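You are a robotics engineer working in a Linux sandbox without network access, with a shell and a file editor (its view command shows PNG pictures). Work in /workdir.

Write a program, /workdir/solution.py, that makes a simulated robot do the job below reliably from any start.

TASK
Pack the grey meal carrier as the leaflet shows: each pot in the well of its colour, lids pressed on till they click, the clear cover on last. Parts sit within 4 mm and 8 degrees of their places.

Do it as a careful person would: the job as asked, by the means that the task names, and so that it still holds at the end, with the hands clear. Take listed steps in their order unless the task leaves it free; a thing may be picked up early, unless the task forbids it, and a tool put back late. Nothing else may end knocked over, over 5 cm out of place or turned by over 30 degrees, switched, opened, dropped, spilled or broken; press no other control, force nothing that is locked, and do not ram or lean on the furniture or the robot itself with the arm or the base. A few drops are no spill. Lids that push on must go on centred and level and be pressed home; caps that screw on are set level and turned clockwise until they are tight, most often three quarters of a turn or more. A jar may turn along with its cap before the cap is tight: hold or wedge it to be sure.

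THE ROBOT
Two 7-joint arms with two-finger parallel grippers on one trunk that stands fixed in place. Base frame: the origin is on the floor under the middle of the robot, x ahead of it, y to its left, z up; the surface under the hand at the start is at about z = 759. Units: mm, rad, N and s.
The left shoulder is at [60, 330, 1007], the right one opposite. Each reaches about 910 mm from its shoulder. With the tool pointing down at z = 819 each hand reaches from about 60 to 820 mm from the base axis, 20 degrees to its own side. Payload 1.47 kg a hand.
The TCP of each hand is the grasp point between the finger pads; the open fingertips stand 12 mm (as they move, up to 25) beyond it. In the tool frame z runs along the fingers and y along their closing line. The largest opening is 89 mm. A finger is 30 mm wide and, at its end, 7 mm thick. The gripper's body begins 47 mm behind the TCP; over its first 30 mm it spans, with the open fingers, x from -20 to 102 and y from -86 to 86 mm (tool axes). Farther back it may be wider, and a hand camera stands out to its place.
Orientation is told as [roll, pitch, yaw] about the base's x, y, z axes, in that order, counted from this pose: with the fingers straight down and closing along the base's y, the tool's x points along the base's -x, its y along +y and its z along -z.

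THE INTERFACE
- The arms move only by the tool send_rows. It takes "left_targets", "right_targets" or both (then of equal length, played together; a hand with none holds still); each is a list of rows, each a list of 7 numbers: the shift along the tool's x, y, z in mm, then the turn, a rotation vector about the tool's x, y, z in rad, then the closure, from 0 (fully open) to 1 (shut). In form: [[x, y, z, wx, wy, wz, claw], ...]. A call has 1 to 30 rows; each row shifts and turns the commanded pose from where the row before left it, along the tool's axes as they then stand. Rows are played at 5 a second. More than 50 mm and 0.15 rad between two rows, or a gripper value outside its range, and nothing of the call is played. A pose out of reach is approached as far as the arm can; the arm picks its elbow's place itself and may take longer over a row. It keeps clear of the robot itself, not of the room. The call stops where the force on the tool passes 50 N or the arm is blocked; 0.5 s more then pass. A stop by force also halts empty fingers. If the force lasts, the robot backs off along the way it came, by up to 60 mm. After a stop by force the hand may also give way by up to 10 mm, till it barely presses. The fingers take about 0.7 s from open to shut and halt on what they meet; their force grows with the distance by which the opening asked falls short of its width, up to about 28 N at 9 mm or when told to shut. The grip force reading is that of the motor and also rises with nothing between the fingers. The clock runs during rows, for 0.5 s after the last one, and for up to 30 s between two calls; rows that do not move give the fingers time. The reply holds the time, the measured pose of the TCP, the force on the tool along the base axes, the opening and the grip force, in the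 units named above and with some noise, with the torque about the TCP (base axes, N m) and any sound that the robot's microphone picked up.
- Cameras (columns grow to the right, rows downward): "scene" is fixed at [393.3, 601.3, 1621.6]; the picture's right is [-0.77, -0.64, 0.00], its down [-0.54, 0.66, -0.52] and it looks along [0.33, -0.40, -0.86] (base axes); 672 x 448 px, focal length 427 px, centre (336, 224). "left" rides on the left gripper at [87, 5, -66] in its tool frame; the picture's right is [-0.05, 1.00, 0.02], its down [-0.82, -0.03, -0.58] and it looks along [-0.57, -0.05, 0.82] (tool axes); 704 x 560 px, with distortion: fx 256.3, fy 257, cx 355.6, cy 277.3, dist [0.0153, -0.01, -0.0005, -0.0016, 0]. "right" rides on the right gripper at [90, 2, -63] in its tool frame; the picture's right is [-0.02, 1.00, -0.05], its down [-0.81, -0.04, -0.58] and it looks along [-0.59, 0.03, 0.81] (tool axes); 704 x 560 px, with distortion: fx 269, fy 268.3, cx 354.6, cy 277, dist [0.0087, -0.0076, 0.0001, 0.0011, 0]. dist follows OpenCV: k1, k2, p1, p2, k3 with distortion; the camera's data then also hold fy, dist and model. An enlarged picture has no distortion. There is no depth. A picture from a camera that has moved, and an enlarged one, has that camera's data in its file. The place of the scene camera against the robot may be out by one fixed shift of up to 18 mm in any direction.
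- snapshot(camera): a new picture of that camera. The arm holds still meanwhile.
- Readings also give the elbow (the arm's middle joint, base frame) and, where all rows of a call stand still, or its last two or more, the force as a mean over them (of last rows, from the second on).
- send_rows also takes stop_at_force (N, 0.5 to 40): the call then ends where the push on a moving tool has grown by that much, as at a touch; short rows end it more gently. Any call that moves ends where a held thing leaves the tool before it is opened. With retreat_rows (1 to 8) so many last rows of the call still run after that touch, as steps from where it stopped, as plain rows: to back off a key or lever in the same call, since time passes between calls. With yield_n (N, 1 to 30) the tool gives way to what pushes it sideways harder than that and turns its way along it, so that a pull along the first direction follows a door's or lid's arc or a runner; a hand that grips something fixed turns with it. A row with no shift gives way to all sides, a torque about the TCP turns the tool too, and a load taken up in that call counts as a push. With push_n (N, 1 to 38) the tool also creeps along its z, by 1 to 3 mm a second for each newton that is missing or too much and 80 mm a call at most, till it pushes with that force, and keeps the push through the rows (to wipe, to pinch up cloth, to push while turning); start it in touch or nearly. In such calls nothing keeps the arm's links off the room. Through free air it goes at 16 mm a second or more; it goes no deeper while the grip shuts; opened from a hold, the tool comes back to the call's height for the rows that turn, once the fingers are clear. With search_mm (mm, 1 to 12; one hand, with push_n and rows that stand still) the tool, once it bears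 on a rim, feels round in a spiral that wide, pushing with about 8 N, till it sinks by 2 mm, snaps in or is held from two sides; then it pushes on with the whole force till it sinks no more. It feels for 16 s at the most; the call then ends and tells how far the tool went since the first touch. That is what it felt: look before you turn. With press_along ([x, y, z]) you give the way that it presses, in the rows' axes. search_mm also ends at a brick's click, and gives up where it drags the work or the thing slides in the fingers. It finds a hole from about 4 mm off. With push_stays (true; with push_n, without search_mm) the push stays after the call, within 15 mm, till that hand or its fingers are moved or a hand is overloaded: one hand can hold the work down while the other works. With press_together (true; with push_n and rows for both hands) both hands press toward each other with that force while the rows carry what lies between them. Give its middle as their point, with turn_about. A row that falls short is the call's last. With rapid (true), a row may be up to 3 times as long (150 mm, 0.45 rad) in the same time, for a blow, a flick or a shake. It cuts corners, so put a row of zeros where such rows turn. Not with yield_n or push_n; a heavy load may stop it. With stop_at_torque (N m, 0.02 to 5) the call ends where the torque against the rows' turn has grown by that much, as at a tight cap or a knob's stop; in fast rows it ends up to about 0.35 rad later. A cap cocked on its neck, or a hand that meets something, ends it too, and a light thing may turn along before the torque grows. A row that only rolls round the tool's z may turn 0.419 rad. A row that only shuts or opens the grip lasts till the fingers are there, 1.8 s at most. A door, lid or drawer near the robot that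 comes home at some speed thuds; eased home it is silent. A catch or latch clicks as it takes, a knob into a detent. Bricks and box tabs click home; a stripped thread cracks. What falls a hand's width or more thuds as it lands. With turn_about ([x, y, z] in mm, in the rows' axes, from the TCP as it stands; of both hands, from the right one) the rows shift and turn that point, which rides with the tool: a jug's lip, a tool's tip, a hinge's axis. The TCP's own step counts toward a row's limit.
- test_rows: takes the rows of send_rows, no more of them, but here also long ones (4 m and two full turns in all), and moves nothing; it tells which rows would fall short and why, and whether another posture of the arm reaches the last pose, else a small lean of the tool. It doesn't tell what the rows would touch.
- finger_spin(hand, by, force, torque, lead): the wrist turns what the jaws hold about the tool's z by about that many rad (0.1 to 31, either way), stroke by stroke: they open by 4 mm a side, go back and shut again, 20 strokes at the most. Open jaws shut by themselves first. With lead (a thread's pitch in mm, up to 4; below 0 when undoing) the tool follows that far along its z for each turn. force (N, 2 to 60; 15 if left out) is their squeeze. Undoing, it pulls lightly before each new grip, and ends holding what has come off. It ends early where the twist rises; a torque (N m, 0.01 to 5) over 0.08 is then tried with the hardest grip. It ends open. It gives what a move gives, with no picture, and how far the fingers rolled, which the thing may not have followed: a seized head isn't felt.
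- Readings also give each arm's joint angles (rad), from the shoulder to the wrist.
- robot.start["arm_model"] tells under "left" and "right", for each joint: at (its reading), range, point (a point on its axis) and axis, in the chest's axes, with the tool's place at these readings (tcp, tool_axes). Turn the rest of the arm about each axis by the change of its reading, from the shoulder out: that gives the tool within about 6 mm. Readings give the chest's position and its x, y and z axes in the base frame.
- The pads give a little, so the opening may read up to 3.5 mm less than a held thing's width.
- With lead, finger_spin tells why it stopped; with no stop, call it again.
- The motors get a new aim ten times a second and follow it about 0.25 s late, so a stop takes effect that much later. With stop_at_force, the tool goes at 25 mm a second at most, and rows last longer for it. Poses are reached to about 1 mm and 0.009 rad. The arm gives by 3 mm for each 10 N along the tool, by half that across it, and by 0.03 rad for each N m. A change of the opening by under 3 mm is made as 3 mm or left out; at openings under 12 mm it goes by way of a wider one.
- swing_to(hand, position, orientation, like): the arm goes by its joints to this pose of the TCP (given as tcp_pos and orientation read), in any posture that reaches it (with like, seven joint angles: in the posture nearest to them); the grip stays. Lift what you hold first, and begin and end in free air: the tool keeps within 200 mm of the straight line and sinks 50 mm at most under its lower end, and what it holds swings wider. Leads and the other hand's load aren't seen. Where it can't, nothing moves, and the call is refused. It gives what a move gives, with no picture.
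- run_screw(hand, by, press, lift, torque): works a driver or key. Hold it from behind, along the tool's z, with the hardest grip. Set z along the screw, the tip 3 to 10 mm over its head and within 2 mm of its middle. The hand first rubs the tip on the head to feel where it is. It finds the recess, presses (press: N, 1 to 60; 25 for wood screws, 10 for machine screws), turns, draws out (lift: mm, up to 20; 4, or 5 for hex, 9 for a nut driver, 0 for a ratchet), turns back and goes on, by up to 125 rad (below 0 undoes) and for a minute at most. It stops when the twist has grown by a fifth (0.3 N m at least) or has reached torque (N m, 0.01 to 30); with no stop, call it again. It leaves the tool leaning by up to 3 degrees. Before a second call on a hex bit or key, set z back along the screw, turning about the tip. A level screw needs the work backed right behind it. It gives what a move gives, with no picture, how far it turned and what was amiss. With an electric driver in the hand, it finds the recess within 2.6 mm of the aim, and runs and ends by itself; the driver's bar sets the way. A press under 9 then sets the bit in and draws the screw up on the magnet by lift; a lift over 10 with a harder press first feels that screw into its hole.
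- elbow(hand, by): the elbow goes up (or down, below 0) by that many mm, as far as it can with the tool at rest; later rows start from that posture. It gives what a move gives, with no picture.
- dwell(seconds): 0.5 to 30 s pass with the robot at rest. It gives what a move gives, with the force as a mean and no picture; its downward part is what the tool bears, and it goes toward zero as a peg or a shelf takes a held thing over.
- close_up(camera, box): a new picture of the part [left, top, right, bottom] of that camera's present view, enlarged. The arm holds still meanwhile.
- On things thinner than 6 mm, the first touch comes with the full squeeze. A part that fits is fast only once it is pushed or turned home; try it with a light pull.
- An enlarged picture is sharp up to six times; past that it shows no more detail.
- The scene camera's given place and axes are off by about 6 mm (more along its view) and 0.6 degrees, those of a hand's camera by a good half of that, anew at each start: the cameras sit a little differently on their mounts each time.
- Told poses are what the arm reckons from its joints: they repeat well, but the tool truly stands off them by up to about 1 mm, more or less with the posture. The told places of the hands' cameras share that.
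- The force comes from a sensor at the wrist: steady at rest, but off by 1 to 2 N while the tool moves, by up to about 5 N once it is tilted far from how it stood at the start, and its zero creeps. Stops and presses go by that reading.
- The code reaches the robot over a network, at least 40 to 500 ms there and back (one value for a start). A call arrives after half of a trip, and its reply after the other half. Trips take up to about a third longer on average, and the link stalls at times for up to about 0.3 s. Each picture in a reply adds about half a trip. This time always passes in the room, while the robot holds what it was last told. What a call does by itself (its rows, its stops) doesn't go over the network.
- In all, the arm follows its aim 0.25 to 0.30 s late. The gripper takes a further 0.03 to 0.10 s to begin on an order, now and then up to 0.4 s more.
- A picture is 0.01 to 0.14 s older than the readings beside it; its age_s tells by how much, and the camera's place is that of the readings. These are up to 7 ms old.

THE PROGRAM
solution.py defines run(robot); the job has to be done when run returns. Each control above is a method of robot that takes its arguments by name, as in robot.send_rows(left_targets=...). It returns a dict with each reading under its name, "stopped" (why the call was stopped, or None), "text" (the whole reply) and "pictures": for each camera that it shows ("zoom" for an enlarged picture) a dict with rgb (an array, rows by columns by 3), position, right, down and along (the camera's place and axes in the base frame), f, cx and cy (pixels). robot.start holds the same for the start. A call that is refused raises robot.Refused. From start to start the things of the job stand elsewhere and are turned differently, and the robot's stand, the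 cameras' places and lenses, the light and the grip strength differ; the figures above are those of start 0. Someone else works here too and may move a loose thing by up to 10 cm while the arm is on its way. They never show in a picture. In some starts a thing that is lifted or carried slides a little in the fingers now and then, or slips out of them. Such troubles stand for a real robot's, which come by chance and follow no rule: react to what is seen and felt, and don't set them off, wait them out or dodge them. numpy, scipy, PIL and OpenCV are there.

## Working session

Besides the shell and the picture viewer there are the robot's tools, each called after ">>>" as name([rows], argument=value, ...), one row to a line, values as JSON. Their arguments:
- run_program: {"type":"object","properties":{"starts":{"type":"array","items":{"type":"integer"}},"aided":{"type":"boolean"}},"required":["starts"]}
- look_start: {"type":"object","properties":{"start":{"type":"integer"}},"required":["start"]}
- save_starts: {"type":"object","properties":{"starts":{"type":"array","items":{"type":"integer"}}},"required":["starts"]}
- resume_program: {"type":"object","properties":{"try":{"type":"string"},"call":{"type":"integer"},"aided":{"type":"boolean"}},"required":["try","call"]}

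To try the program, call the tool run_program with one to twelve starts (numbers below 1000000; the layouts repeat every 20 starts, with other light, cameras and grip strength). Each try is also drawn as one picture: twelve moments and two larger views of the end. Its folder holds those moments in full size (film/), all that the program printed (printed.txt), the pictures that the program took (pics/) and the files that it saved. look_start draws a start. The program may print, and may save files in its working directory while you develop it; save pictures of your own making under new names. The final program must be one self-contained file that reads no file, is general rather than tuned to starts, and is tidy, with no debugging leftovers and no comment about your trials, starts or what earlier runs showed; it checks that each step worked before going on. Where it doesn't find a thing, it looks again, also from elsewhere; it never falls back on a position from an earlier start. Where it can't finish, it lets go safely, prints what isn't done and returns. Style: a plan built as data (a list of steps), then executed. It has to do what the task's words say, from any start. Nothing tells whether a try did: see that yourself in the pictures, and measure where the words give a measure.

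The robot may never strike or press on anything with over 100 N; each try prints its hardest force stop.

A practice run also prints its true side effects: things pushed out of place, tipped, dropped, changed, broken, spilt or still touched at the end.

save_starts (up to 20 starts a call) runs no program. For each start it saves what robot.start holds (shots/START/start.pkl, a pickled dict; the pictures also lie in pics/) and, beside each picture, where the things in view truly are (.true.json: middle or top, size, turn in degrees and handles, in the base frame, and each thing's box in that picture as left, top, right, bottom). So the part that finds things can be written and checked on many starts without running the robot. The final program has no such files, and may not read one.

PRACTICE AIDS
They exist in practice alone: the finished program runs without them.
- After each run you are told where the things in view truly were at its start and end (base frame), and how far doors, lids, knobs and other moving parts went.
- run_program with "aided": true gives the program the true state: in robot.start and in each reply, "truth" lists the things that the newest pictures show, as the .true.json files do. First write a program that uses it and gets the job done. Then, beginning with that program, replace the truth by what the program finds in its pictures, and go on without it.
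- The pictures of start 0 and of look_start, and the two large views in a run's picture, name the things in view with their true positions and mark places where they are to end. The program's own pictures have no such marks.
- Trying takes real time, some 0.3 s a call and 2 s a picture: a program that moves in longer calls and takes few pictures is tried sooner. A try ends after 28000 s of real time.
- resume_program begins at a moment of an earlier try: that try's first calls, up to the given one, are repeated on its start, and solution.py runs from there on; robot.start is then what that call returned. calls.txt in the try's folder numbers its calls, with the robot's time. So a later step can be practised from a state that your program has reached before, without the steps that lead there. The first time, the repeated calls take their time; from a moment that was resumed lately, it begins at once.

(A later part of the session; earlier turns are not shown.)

View /workdir/tmp/a.png

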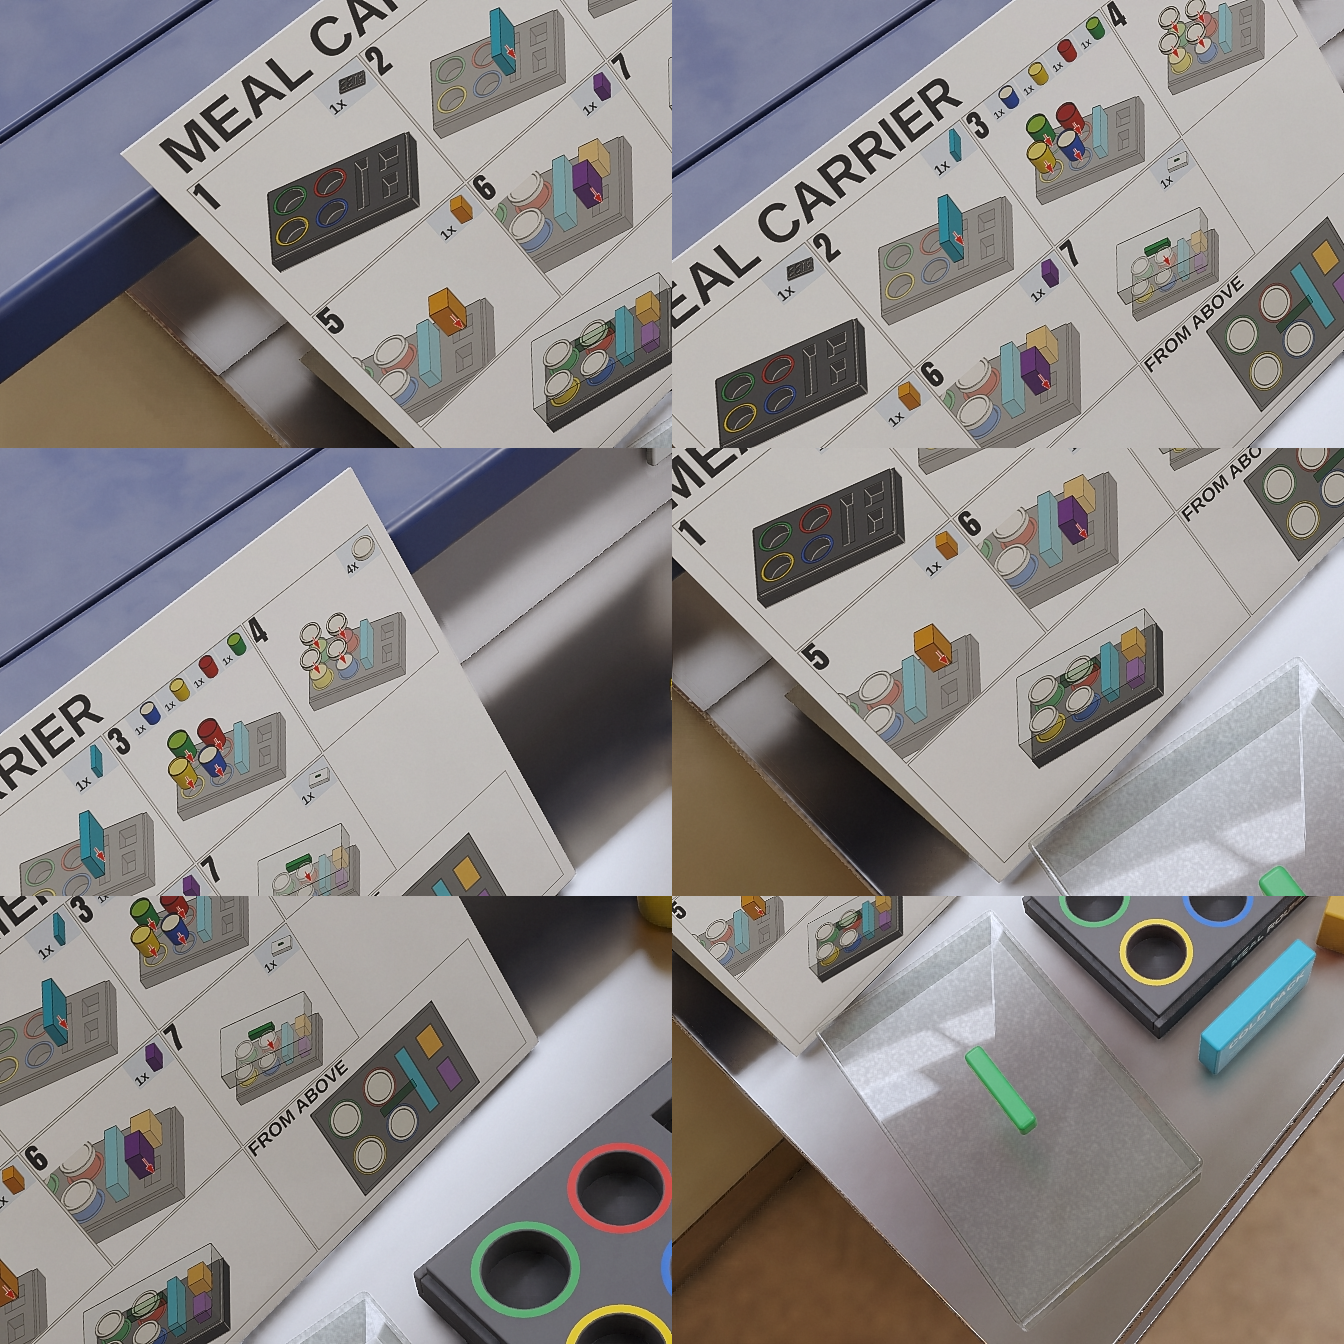

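View /workdir/tmp/s0.png

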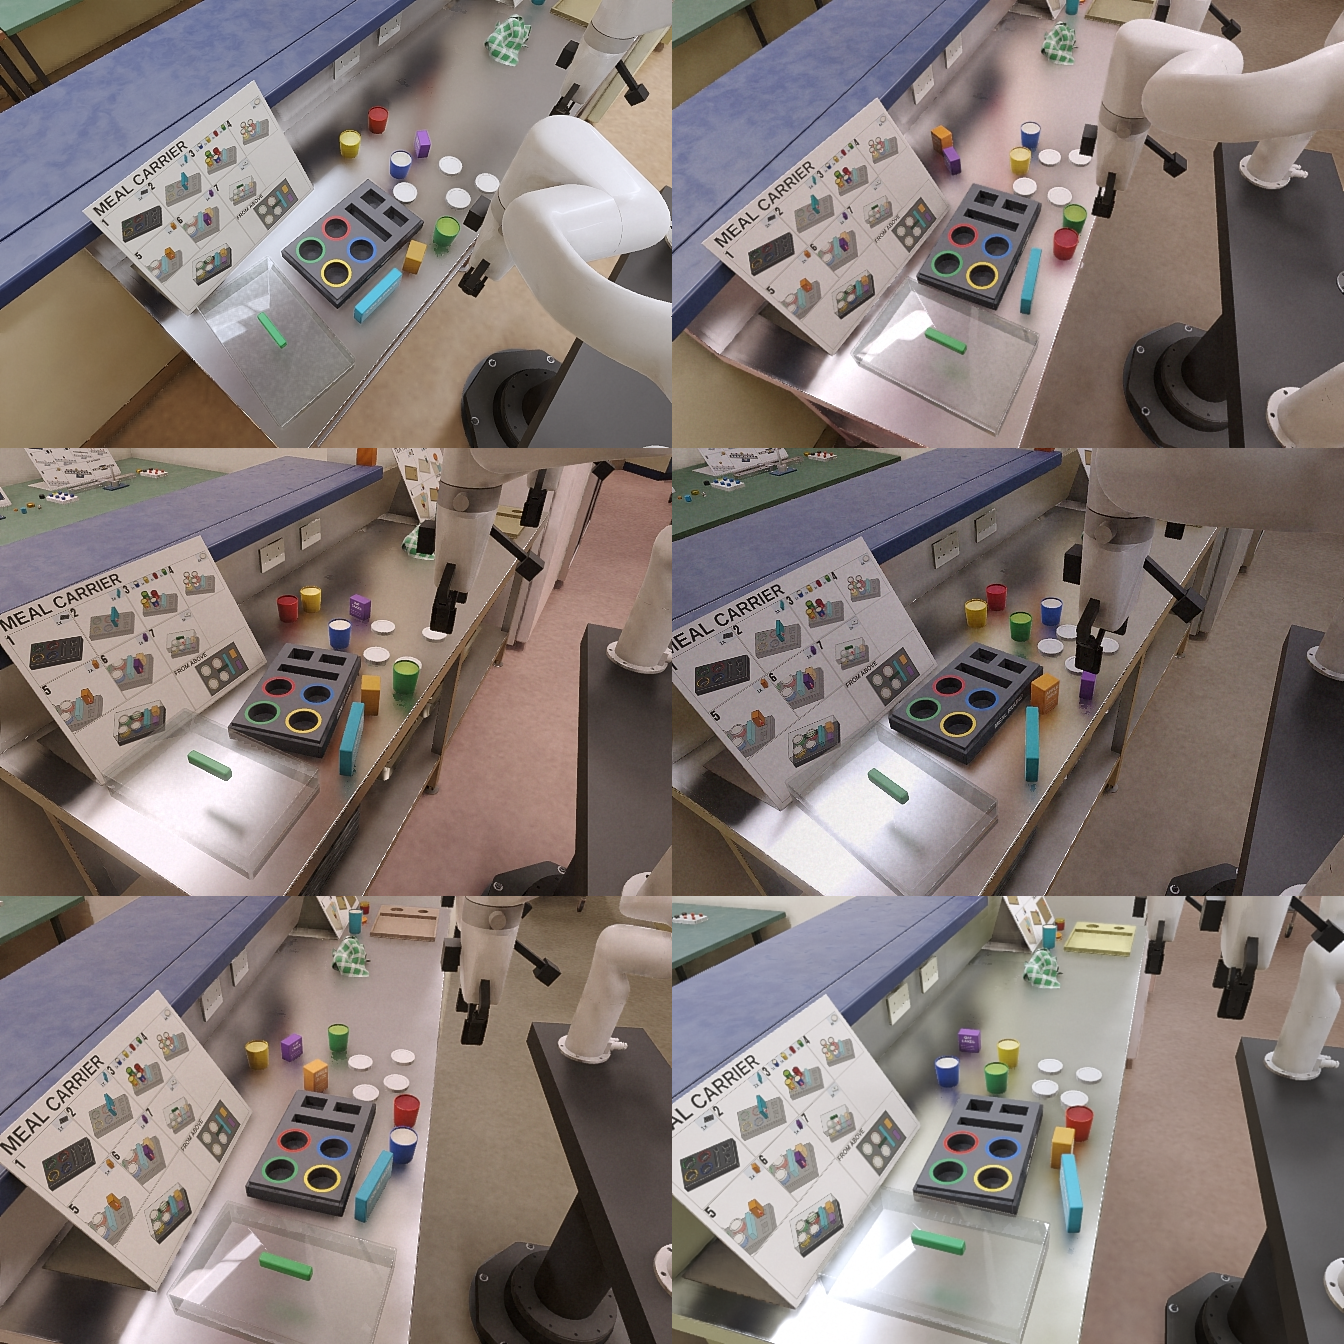

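View /workdir/tmp/s1.png

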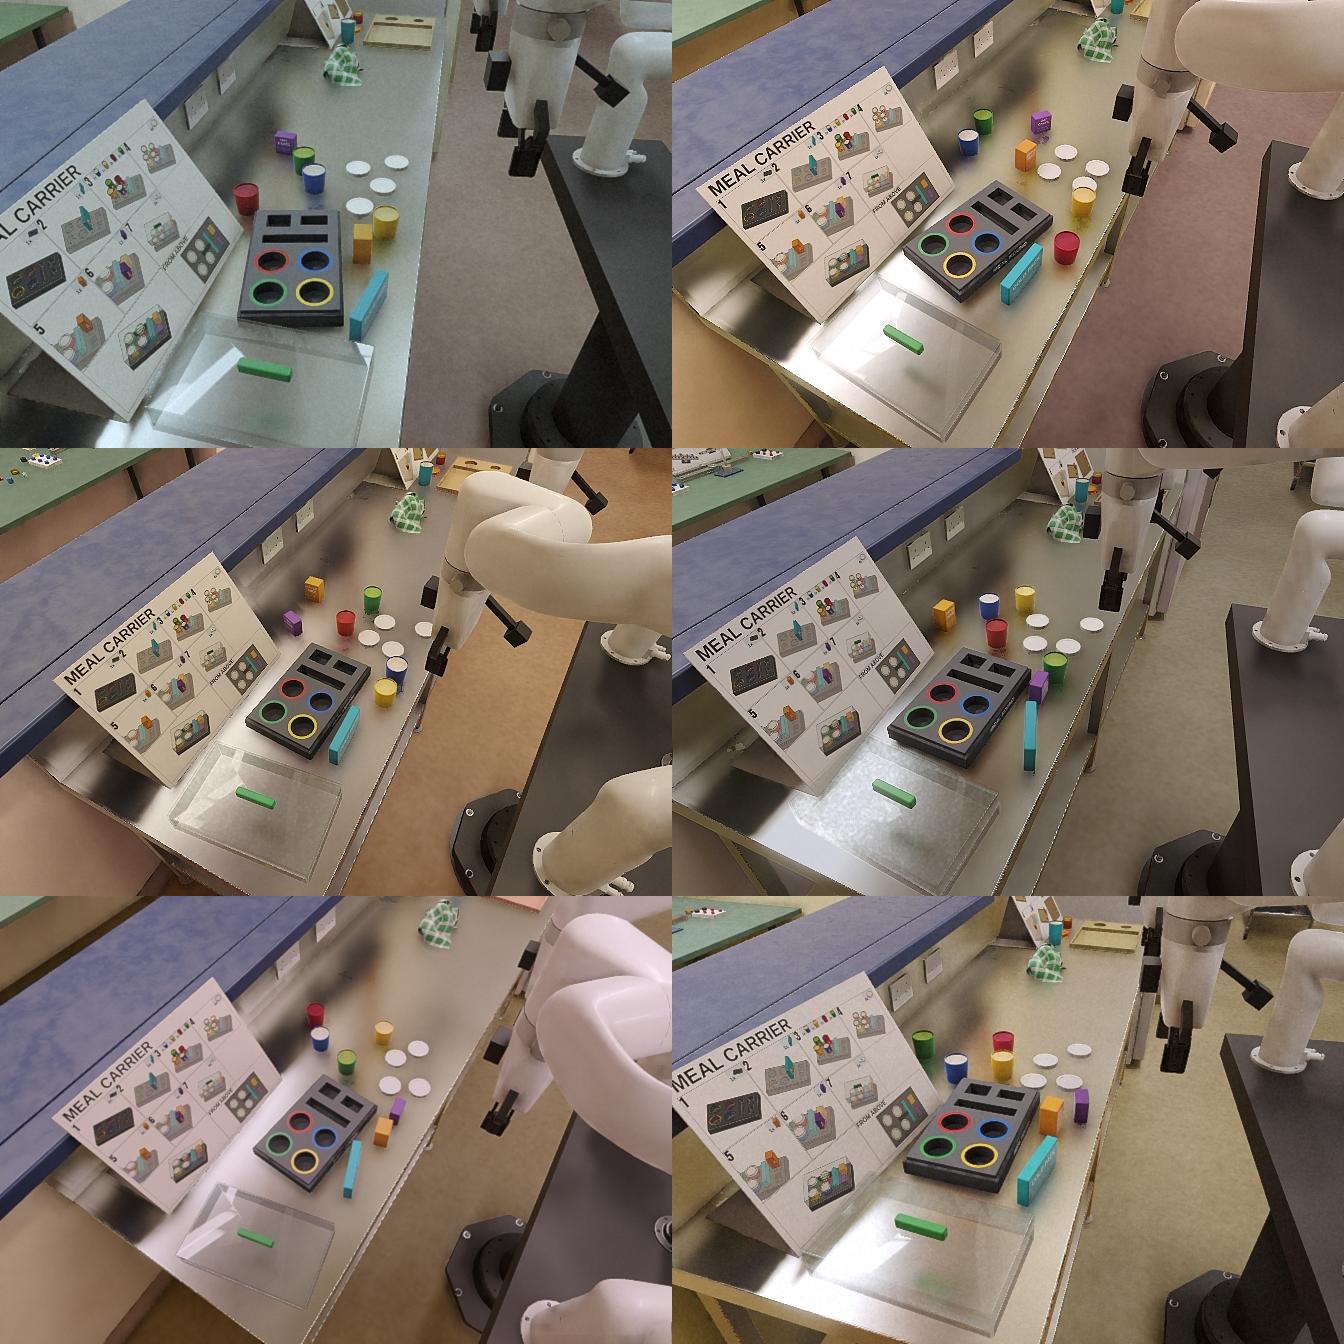

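View /workdir/tmp/s2.png

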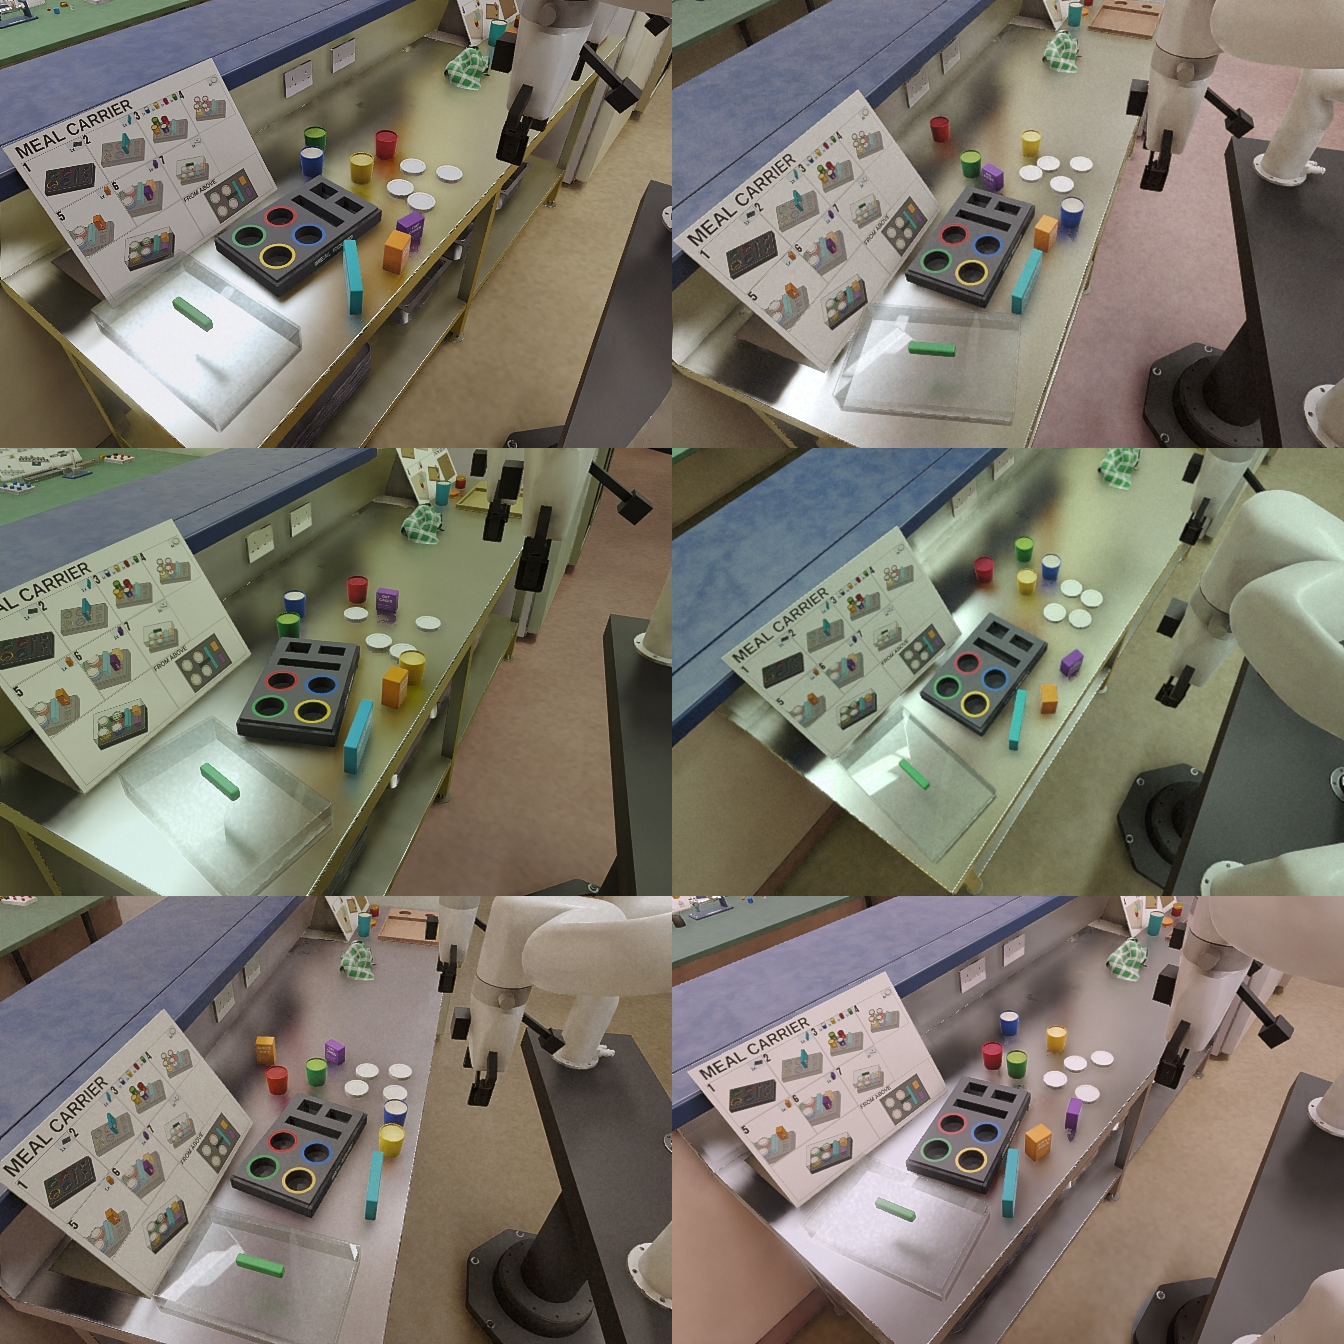

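```bash
cd /workdir; python3 -c "
import cv2, numpy as np
ims=[cv2.imread(f'shots/{i}/pics/000_scene.png') for i in (18,19)]
cv2.imwrite('tmp/a.png', np.hstack(ims))
"
```

```text
(no output)
```

View /workdir/tmp/a.png

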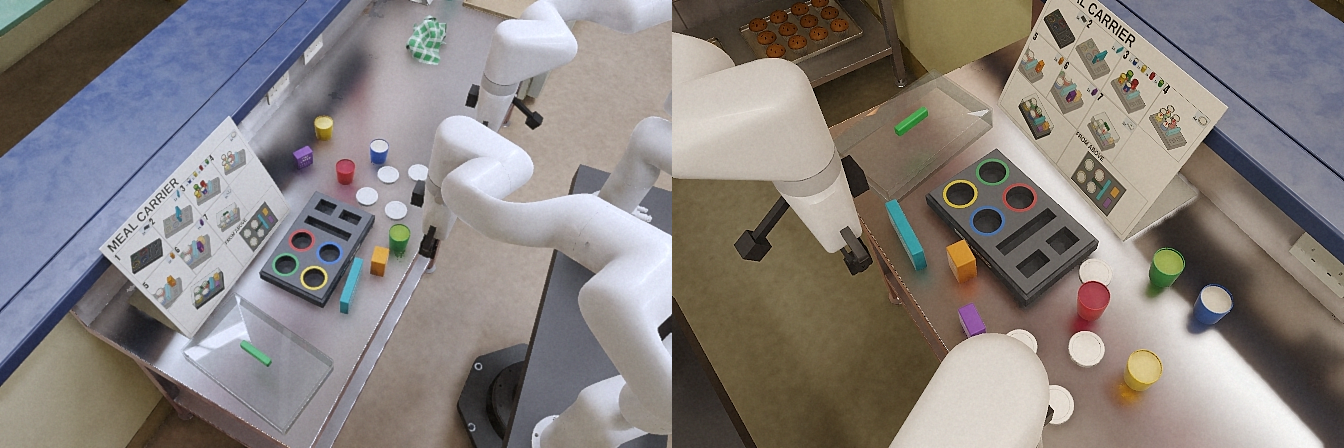

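```bash
cd /workdir; cat > solution.py <<'E'
import numpy as np, time, os, sys
from scipy.spatial.transform import Rotation as Rot
R0=np.diag([-1.,1,-1])
def pose(r,h):
    return np.array(r[h+'_tcp_pos']), Rot.from_euler('xyz',r[h+'_orientation']).as_matrix()@R0
def ori(yaw,tilt,head=0):
    return Rot.from_euler('z',head,degrees=True).as_matrix()@Rot.from_euler('y',-tilt,degrees=True).as_matrix()@Rot.from_euler('z',yaw-head,degrees=True).as_matrix()@R0
def rows(p,R,p2,R2,claw,step=40,ang=0.14):
    rv=Rot.from_matrix(R.T@R2).as_rotvec()
    n=int(max(1,np.ceil(np.linalg.norm(p2-p)/step),np.ceil(np.linalg.norm(rv)/ang)))
    out=[]
    for i in range(n):
        Ri=R@Rot.from_rotvec(rv*i/n).as_matrix()
        out.append([*map(float,Ri.T@(p2-p)/n),*map(float,rv/n),claw])
    return out
def run(robot):
    print(os.getcwd(), os.listdir('.'), os.path.exists('/workdir/shots'), sys.version, os.cpu_count())
    print([a for a in dir(robot) if not a.startswith('_')])
    st={'r':robot.start}
    def go(h,p2,R2,claw=0):
        p,R=pose(st['r'],h)
        rw=rows(p,R,np.array(p2,float),R2,claw)
        t=time.time()
        r=robot.test_rows(**{h+'_targets':rw}); print('TEST',r, time.time()-t)
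        t=time.time()
        r=robot.send_rows(**{h+'_targets':rw}); st['r']=r
        print('GO',p2,len(rw),r['text'],list(r['pictures']),list(r.keys()),time.time()-t)
    def snap(c):
        t=time.time()
        r=robot.snapshot(camera=c); print('SNAP',r['text'],list(r.keys()),time.time()-t)
    go('left',[680,200,900],ori(0,0))
    snap('left'); snap('scene')
    robot.close_up(camera='left',box=[200,100,500,400])
    robot.close_up(camera='scene',box=[250,100,450,300])
    go('left',[650,200,880],ori(90,0))
    snap('left')
    robot.close_up(camera='scene',box=[250,100,450,300])
    go('left',[650,200,880],ori(90,0),1)
    snap('left')
    robot.close_up(camera='scene',box=[250,100,450,300])
    go('left',[650,200,880],ori(179,0),0)
    snap('left')
    go('left',[720,200,880],ori(179,30),0)
    snap('left')
    robot.close_up(camera='scene',box=[250,100,450,300])
    go('right',[700,-100,900],ori(0,0))
    snap('right')
    go('right',[900,-100,900],ori(0,0))
    snap('right')
E
```

```text
(no output)
```

>>> run_program(starts=[0])

```text
start 0: the program ran to its end; ended at 19 s after 27 calls; force stops 0; side effects: none; picture: runs/003_start0/film.png
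truly, at the start (base frame, mm): meal carrier middle [675.0, 195.0, 778.0], turned -95.0 degrees; portion pot middle [520.0, 53.0, 787.0], turned -73.0 degrees; portion pot middle [852.0, -131.0, 787.0], turned -115.0 degrees; portion pot middle [855.0, -14.0, 787.0], turned -73.0 degrees; portion pot middle [714.0, -42.0, 787.0], turned -102.0 degrees; cold pack middle [546.0, 278.0, 790.0], turned -5.0 degrees; apple juice brick middle [537.0, 156.0, 792.0], turned 19.0 degrees; oatcake packet middle [711.0, -140.0, 785.0], turned -134.0 degrees; carrier cover middle [654.0, 478.0, 796.0], turned -10.0 degrees; portion lid middle [551.0, -64.0, 764.0], turned -103.0 degrees; portion lid middle [519.0, -152.0, 764.0], turned -74.0 degrees; portion lid middle [662.0, 6.0, 764.0], turned -93.0 degrees; portion lid middle [621.0, -141.0, 764.0], turned -97.0 degrees
truly, at the end (base frame, mm): meal carrier middle [675.0, 195.0, 778.0], turned -95.0 degrees; portion pot middle [852.0, -131.0, 787.0], turned -115.0 degrees; portion pot middle [855.0, -14.0, 787.0], turned -73.0 degrees; portion pot middle [714.0, -42.0, 787.0], turned -102.0 degrees; cold pack middle [546.0, 278.0, 790.0], turned -5.0 degrees; apple juice brick middle [537.0, 156.0, 792.0], turned 19.0 degrees; oatcake packet middle [711.0, -140.0, 785.0], turned -134.0 degrees; carrier cover middle [654.0, 478.0, 796.0], turned -10.0 degrees; portion lid middle [551.0, -64.0, 764.0], turned -103.0 degrees; portion lid middle [519.0, -152.0, 764.0], turned -74.0 degrees; portion lid middle [662.0, 6.0, 764.0], turned -93.0 degrees; portion lid middle [621.0, -141.0, 764.0], turned -97.0 degrees; leaflet middle [933.0, 354.0, 891.0], turned -88.0 degrees
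es: [[1.0, 0.0, 0.0], [0.0, 1.0, 0.0], [0.0, 0.0, 1.0]] [] ['stopped', 'text', 'clock', 'left_tcp_pos', 'left_orientation', 'left_ft_force', 'left_wrist_torque', 'left_width', 'left_grip_force', 'left_joint angles', 'left_elbow', 'right_tcp_pos', 'right_orientation', 'right_ft_force', 'right_wrist_torque', 'right_width', 'right_grip_force', 'right_joint angles', 'right_elbow', "right joints allow a turn about the tool's z of", 'chest position', 'chest axes', 'pictures'] 2.175466775894165
SNAP taken ['stopped', 'text', 'taken', 'pictures'] 1.061753749847412
TEST {'stopped': None, 'text': 'right hand would fall short: row 1, 2, 3, 4, 5 (row 1: joint 1 at its end (1 is at the shoulder); short by 25.0 mm and 0.0 rad; no clear posture reaches the last pose from here)', 'right hand would fall short': 'row 1, 2, 3, 4, 5 (row 1: joint 1 at its end (1 is at the shoulder); short by 25.0 mm and 0.0 rad; no clear posture reaches the last pose from here)', 'pictures': {}} 0.20628595352172852
GO [900, -100, 900] 5 clock: 19.1
left_tcp_pos: [719.8, 200.0, 880.7]
left_orientation: [-0.007, 0.525, 3.119]
left_ft_force: [0.1, 0.1, -0.3]
left_wrist_torque: [0.0, -0.02, -0.01]
left_width: 88.7
left_grip_force: 0.1
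left_joint angles: [0.965, 0.707, -0.846, 1.787, 0.838, 0.435, -0.333]
left_elbow: [216.1, 174.0, 1206.9]
right_tcp_pos: [715.1, -99.6, 900.5]
right_orientation: [0.001, -0.003, 0.005]
right_ft_force: [0.2, 0.2, 0.1]
right_wrist_torque: [-0.03, 0.03, 0.0]
right_width: 88.7
right_grip_force: 0.1
right_joint angles: [3.058, -1.265, -1.744, 0.77, -1.237, 1.669, -2.47]
right_elbow: [345.0, -302.1, 1087.0]
right hand out of reach, approached as far as the arm can: row 1 (row 1: joint 1 at its end (1 is at the shoulder); short by 25.0 mm and 0.0 rad)
right joints allow a turn about the tool's z of: [5.411, -0.524]
chest position: [-0.1, 0.2, 1006.9]
chest axes: [[1.0, 0.0, 0.0], [0.0, 1.0, 0.0], [0.0, 0.0, 1.0]] [] ['stopped', 'text', 'clock', 'left_tcp_pos', 'left_orientation', 'left_ft_force', 'left_wrist_torque', 'left_width', 'left_grip_force', 'left_joint angles', 'left_elbow', 'right_tcp_pos', 'right_orientation', 'right_ft_force', 'right_wrist_torque', 'right_width', 'right_grip_force', 'right_joint angles', 'right_elbow', 'right hand out of reach, approached as far as the arm can', "right joints allow a turn about the tool's z of", 'chest position', 'chest axes', 'pictures'] 1.3794336318969727
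SNAP taken ['stopped', 'text', 'taken', 'pictures'] 1.2293262481689453
```

```bash
cd /workdir; grep -v -E "^(chest|right_(ft|wrist|grip|width|elbow)|left_(elbow|wrist|grip))" runs/003_start0/printed.txt | cut -c1-420 | head -120; ls runs/003_start0/pics/*.png; cat runs/003_start0/calls.txt | tr '\n' ';'
```

```text
/workdir/runs/003_start0 ['.link', 'solution.py', 'printed.txt', 'pics'] True 3.13.15 (main, Aug  5 2026, 12:25:43) [GCC 15.3.0] 2
['Refused', 'start']
TEST {'stopped': None, 'text': 'every row is in reach', 'every row is in reach': '', 'pictures': {}} 0.14904403686523438
GO [680, 200, 900] 8 clock: 2.5
left_tcp_pos: [679.5, 200.4, 899.6]
left_orientation: [0.002, 0.001, -0.002]
left_ft_force: [0.1, 0.3, -0.3]
left_width: 88.7
left_joint angles: [0.457, 0.649, -0.356, 1.365, 0.23, 1.173, -3.065]
right_tcp_pos: [454.2, -199.1, 1023.9]
right_orientation: [0.0, 0.0, -0.002]
right_joint angles: [1.656, -0.569, -1.08, 2.073, -0.504, 1.384, -2.388]
left joints allow a turn about the tool's z of: [0.0, -6.283]
SNAP taken ['stopped', 'text', 'taken', 'pictures'] 0.9951992034912109
SNAP taken ['stopped', 'text', 'taken', 'pictures'] 0.5643818378448486
TEST {'stopped': None, 'text': 'every row is in reach', 'every row is in reach': '', 'pictures': {}} 0.16695404052734375
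GO [650, 200, 880] 12 clock: 6.4
left_tcp_pos: [650.4, 199.6, 880.9]
left_orientation: [-0.004, 0.004, 1.576]
left_ft_force: [0.1, 0.0, 0.1]
left_width: 88.7
left_joint angles: [0.693, 0.614, -0.614, 1.559, 0.387, 1.087, -1.581]
right_tcp_pos: [454.2, -199.0, 1023.9]
right_orientation: [0.0, 0.0, -0.002]
right_joint angles: [1.658, -0.567, -1.08, 2.073, -0.504, 1.384, -2.388]
left joints allow a turn about the tool's z of: [1.571, -4.887]
SNAP taken ['stopped', 'text', 'taken', 'pictures'] 0.952399730682373
TEST {'stopped': None, 'text': 'every row is in reach', 'every row is in reach': '', 'pictures': {}} 0.16355228424072266
GO [650, 200, 880] 1 clock: 8.2
left_tcp_pos: [650.2, 200.3, 879.8]
left_orientation: [0.0, -0.002, 1.569]
left_ft_force: [0.3, 0.3, 0.2]
left_width: 0.0
left_joint angles: [0.691, 0.618, -0.613, 1.555, 0.382, 1.091, -1.587]
right_tcp_pos: [454.1, -198.9, 1023.9]
right_orientation: [0.0, 0.0, -0.002]
right_joint angles: [1.658, -0.567, -1.08, 2.073, -0.504, 1.384, -2.388]
left joints allow a turn about the tool's z of: [1.571, -4.887]
SNAP taken ['stopped', 'text', 'taken', 'pictures'] 1.1133403778076172
TEST {'stopped': None, 'text': 'every row is in reach', 'every row is in reach': '', 'pictures': {}} 0.19443082809448242
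GO [650, 200, 880] 12 clock: 11.7
left_tcp_pos: [650.4, 199.9, 879.8]
left_orientation: [0.0, -0.005, 3.124]
left_ft_force: [0.0, 0.0, -0.1]
left_width: 88.7
left_joint angles: [0.873, 0.735, -0.892, 1.532, 0.602, 1.173, -0.152]
right_tcp_pos: [454.2, -199.0, 1023.9]
right_orientation: [0.0, 0.0, -0.002]
right_joint angles: [1.656, -0.567, -1.08, 2.073, -0.504, 1.384, -2.388]
left joints allow a turn about the tool's z of: [3.142, -3.491]
SNAP taken ['stopped', 'text', 'taken', 'pictures'] 0.992713212966919
TEST {'stopped': None, 'text': 'every row is in reach', 'every row is in reach': '', 'pictures': {}} 0.15776824951171875
GO [720, 200, 880] 4 clock: 13.4
left_tcp_pos: [720.0, 200.5, 881.1]
left_orientation: [-0.007, 0.526, 3.121]
left_ft_force: [0.0, 0.3, -0.2]
left_width: 88.7
left_joint angles: [0.965, 0.707, -0.848, 1.785, 0.838, 0.436, -0.332]
right_tcp_pos: [454.1, -198.9, 1024.0]
right_orientation: [0.0, 0.0, -0.002]
right_joint angles: [1.656, -0.567, -1.08, 2.073, -0.504, 1.384, -2.388]
left joints allow a turn about the tool's z of: [3.84, -3.491]
SNAP taken ['stopped', 'text', 'taken', 'pictures'] 1.3867380619049072
TEST {'stopped': None, 'text': 'every row is in reach', 'every row is in reach': '', 'pictures': {}} 0.16091632843017578
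GO [700, -100, 900] 8 clock: 16.9
left_tcp_pos: [719.8, 200.0, 880.7]
left_orientation: [-0.007, 0.525, 3.119]
left_ft_force: [0.3, 0.4, -0.3]
left_width: 88.7
left_joint angles: [0.965, 0.707, -0.846, 1.787, 0.838, 0.435, -0.333]
right_tcp_pos: [700.6, -100.3, 900.3]
right_orientation: [0.0, 0.0, -0.002]
right_joint angles: [3.058, -1.028, -2.206, 0.958, -0.768, 1.452, -2.499]
right joints allow a turn about the tool's z of: [5.411, -0.524]
SNAP taken ['stopped', 'text', 'taken', 'pictures'] 1.061753749847412
TEST {'stopped': None, 'text': 'right hand would fall short: row 1, 2, 3, 4, 5 (row 1: joint 1 at its end (1 is at the shoulder); short by 25.0 mm and 0.0 rad; no clear posture reaches the last pose from here)', 'right hand would fall short': 'row 1, 2, 3, 4, 5 (row 1: joint 1 at its end (1 is at the shoulder); short by 25.0 mm and 0.0 rad; no clear posture reaches the last pose from here)', 'pictures': {}} 0.2062859
GO [900, -100, 900] 5 clock: 19.1
left_tcp_pos: [719.8, 200.0, 880.7]
left_orientation: [-0.007, 0.525, 3.119]
left_ft_force: [0.1, 0.1, -0.3]
left_width: 88.7
left_joint angles: [0.965, 0.707, -0.846, 1.787, 0.838, 0.435, -0.333]
right_tcp_pos: [715.1, -99.6, 900.5]
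right_orientation: [0.001, -0.003, 0.005]
right_joint angles: [3.058, -1.265, -1.744, 0.77, -1.237, 1.669, -2.47]
right hand out of reach, approached as far as the arm can: row 1 (row 1: joint 1 at its end (1 is at the shoulder); short by 25.0 mm and 0.0 rad)
right joints allow a turn about the tool's z of: [5.411, -0.524]
SNAP taken ['stopped', 'text', 'taken', 'pictures'] 1.2293262481689453
runs/003_start0/pics/000_left.png
runs/003_start0/pics/000_right.png
runs/003_start0/pics/000_scene.png
runs/003_start0/pics/003_left.png
runs/003_start0/pics/004_scene.png
runs/003_start0/pics/005_zoom.png
runs/003_start0/pics/006_zoom.png
runs/003_start0/pics/009_left.png
runs/003_start0/pics/010_zoom.png
runs/003_start0/pics/014_left.png
runs/003_start0/pics/015_zoom.png
runs/003_start0/pics/018_left.png
runs/003_start0/pics/022_left.png
runs/003_start0/pics/023_zoom.png
runs/003_start0/pics/026_right.png
runs/003_start0/pics/030_right.png
1 0.1 s test_rows;2 2.5 s send_rows;3 2.6 s snapshot;4 2.7 s snapshot;5 2.9 s close_up;6 3.1 s close_up;7 3.2 s test_rows;8 6.4 s send_rows;9 6.5 s snapshot;10 6.7 s close_up;11 6.8 s test_rows;12 8.2 s send_rows;13 8.3 s snapshot;14 8.5 s close_up;15 8.7 s test_rows;16 11.7 s send_rows;17 11.8 s snapshot;18 12.0 s test_rows;19 13.4 s send_rows;20 13.6 s snapshot;21 13.7 s close_up;22 13.9 s test_rows;23 16.9 s send_rows;24 17.0 s snapshot;25 17.2 s test_rows;26 19.1 s send_rows;27 19.2 s snapshot;
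```

```bash
cd /workdir; cat > mont.py <<'E'
import sys, cv2, numpy as np
def mont(files,out,cols=2,scale=1.0):
    ims=[cv2.imread(f) if isinstance(f,str) else f for f in files]
    ims=[cv2.resize(i,None,fx=scale,fy=scale,interpolation=cv2.INTER_AREA if scale<1 else cv2.INTER_CUBIC) for i in ims]
    h=max(i.shape[0] for i in ims); w=max(i.shape[1] for i in ims)
    rows=(len(ims)+cols-1)//cols
    M=np.zeros((rows*h,cols*w,3),np.uint8)
    for k,i in enumerate(ims):
        M[(k//cols)*h:(k//cols)*h+i.shape[0],(k%cols)*w:(k%cols)*w+i.shape[1]]=i
    cv2.imwrite(out,M)
if __name__=='__main__':
    mont(sys.argv[4:],sys.argv[1],int(sys.argv[2]),float(sys.argv[3]))
E
cd runs/003_start0/pics; python3 ../../../mont.py /workdir/tmp/a.png 2 1 003_left.png 005_zoom.png 009_left.png 014_left.png 022_left.png 026_right.png;  python3 ../../../mont.py /workdir/tmp/b.png 2 1 004_scene.png 010_zoom.png 015_zoom.png 023_zoom.png; cat 005_zoom.json
```

```text
{"position": [593.1, 205.0, 966.2], "right": [0.0574, 0.9981, -0.0225], "down": [0.8169, -0.0339, 0.5758], "along": [0.5738, -0.0514, -0.8173], "f": 484.6, "cx": 361.6, "cy": 332.4, "age_s": 0.047}
```

View /workdir/tmp/a.png

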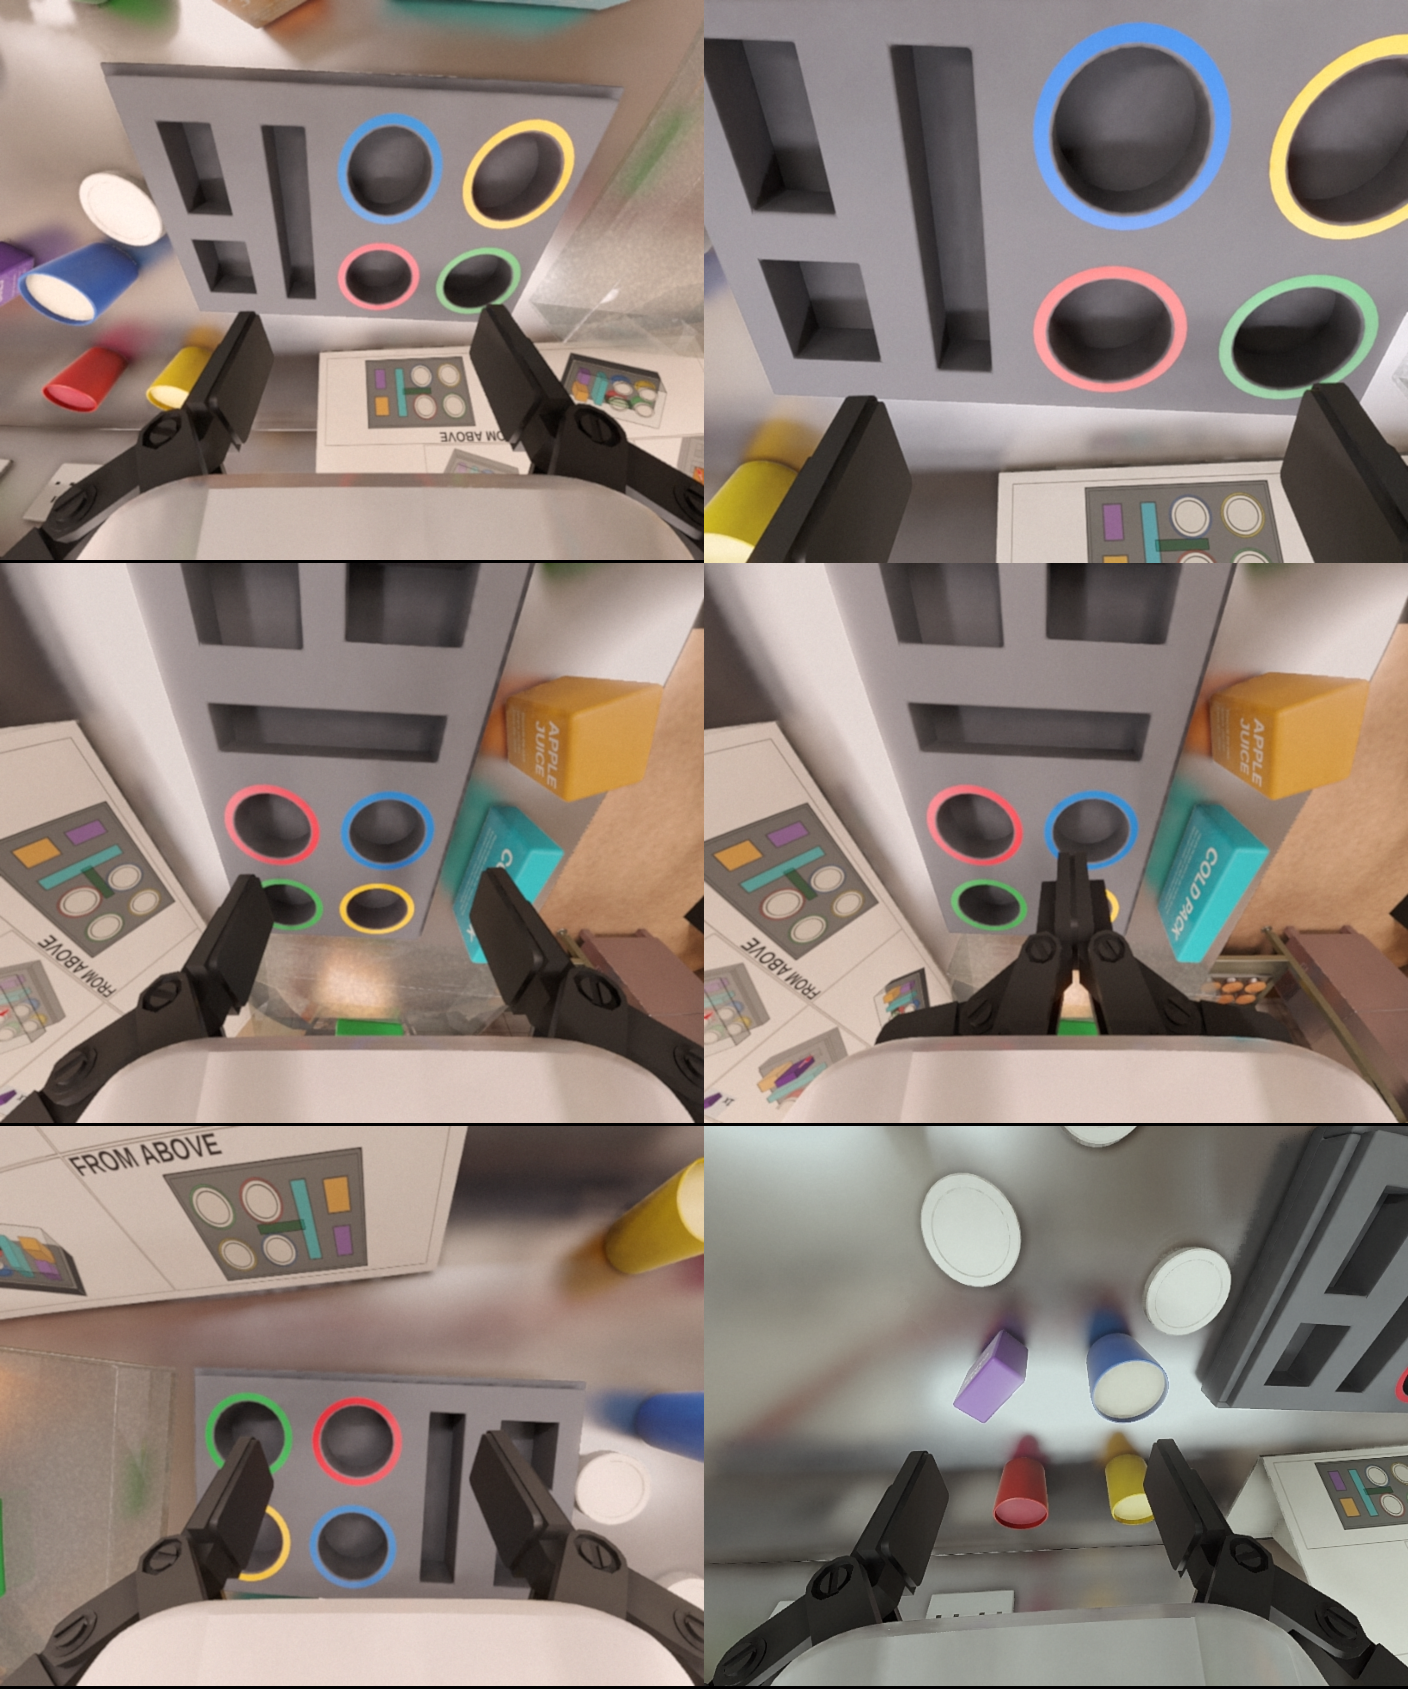

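View /workdir/tmp/b.png

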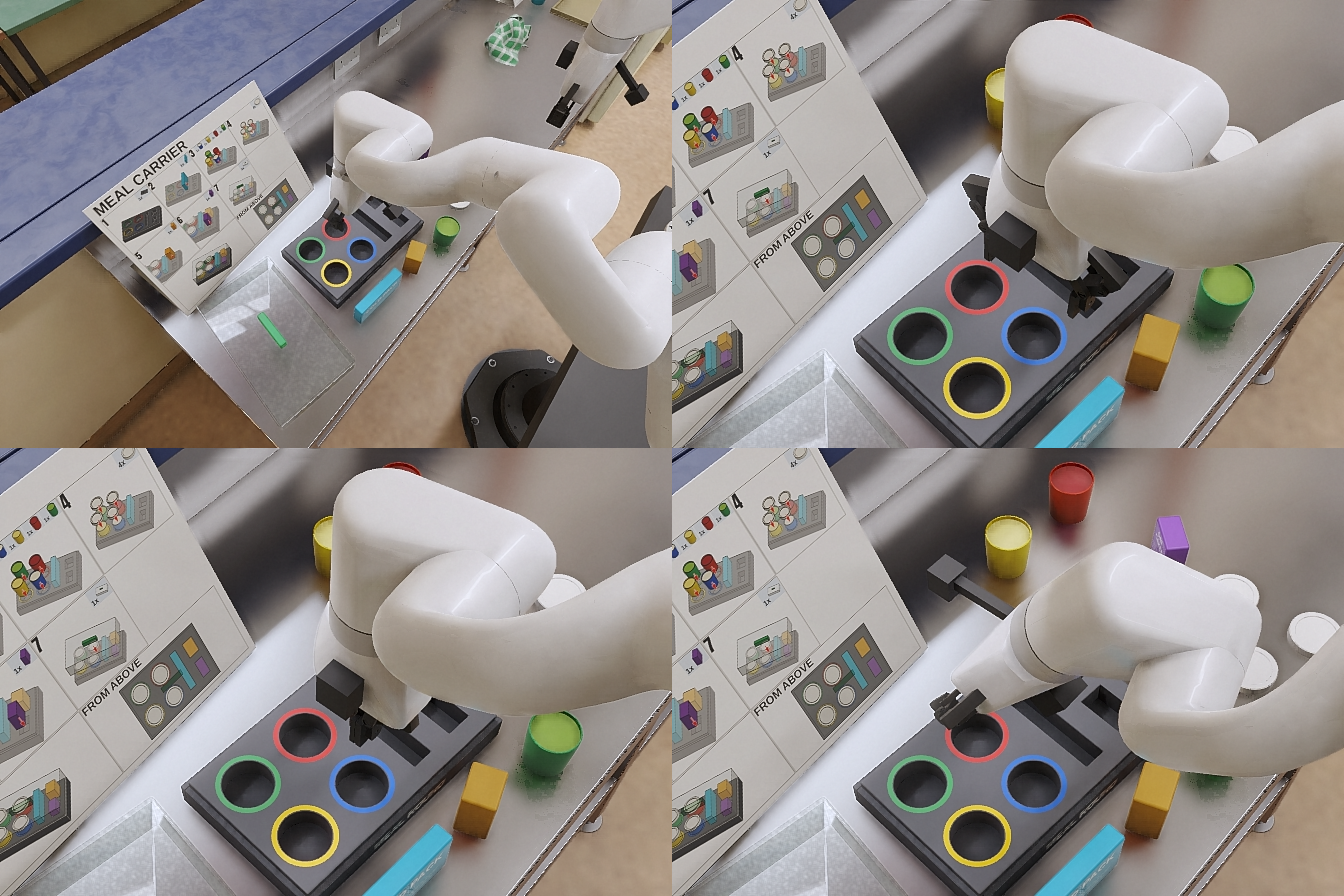

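```bash
cd /workdir; cat > dev0.py <<'E'
import json, cv2, numpy as np
def load(p):
    d=json.load(open(p+'.json')); d['rgb']=cv2.imread(p+'.png')[:,:,::-1].copy()
    for k in ('position','right','down','along'): d[k]=np.array(d[k])
    return d
def proj(d,P):
    Q=(P-d['position'])@np.stack([d['right'],d['down'],d['along']],1)
    x,y=Q[...,0]/Q[...,2],Q[...,1]/Q[...,2]
    if 'dist' in d:
        k1,k2,p1,p2,k3=d['dist']; r=x*x+y*y; g=1+k1*r+k2*r*r+k3*r**3
        x,y=x*g+2*p1*x*y+p2*(r+2*x*x), y*g+p1*(r+2*y*y)+2*p2*x*y
    return np.stack([d['f']*x+d['cx'],d.get('fy',d['f'])*y+d['cy']],-1)
def ortho(d,c,yaw,hx,hy,k):
    a=np.radians(yaw); ex=np.array([np.cos(a),np.sin(a),0]); ey=np.array([-np.sin(a),np.cos(a),0])
    X,Y=np.meshgrid(np.arange(-hx*k,hx*k)/k,-np.arange(-hy*k,hy*k)/k)
    uv=proj(d,np.array(c)+X[...,None]*ex+Y[...,None]*ey).astype(np.float32)-0.5
    return cv2.remap(d['rgb'],uv[...,0],uv[...,1],cv2.INTER_CUBIC)
E
python3 - <<'E'
from dev0 import *
from mont import mont
ims=[]
for n in ('003_left','018_left'):
    d=load('runs/003_start0/pics/'+n)
    o=ortho(d,[675,195,796.5],-95,160,100,4)[:,:,::-1].copy()
    for x in range(-160,161,20):
        cv2.line(o,((x+160)*4,0),((x+160)*4,800),(0,0,0),1); cv2.putText(o,str(x),((x+160)*4+2,12),0,0.4,(0,0,255))
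    for y in range(-100,101,20):
        cv2.line(o,(0,(100-y)*4),(1280,(100-y)*4),(0,0,0),1); cv2.putText(o,str(y),(2,(100-y)*4-2),0,0.4,(0,0,255))
    ims.append(o)
mont(ims,'tmp/a.png',1)
E
```

```text
(no output)
```

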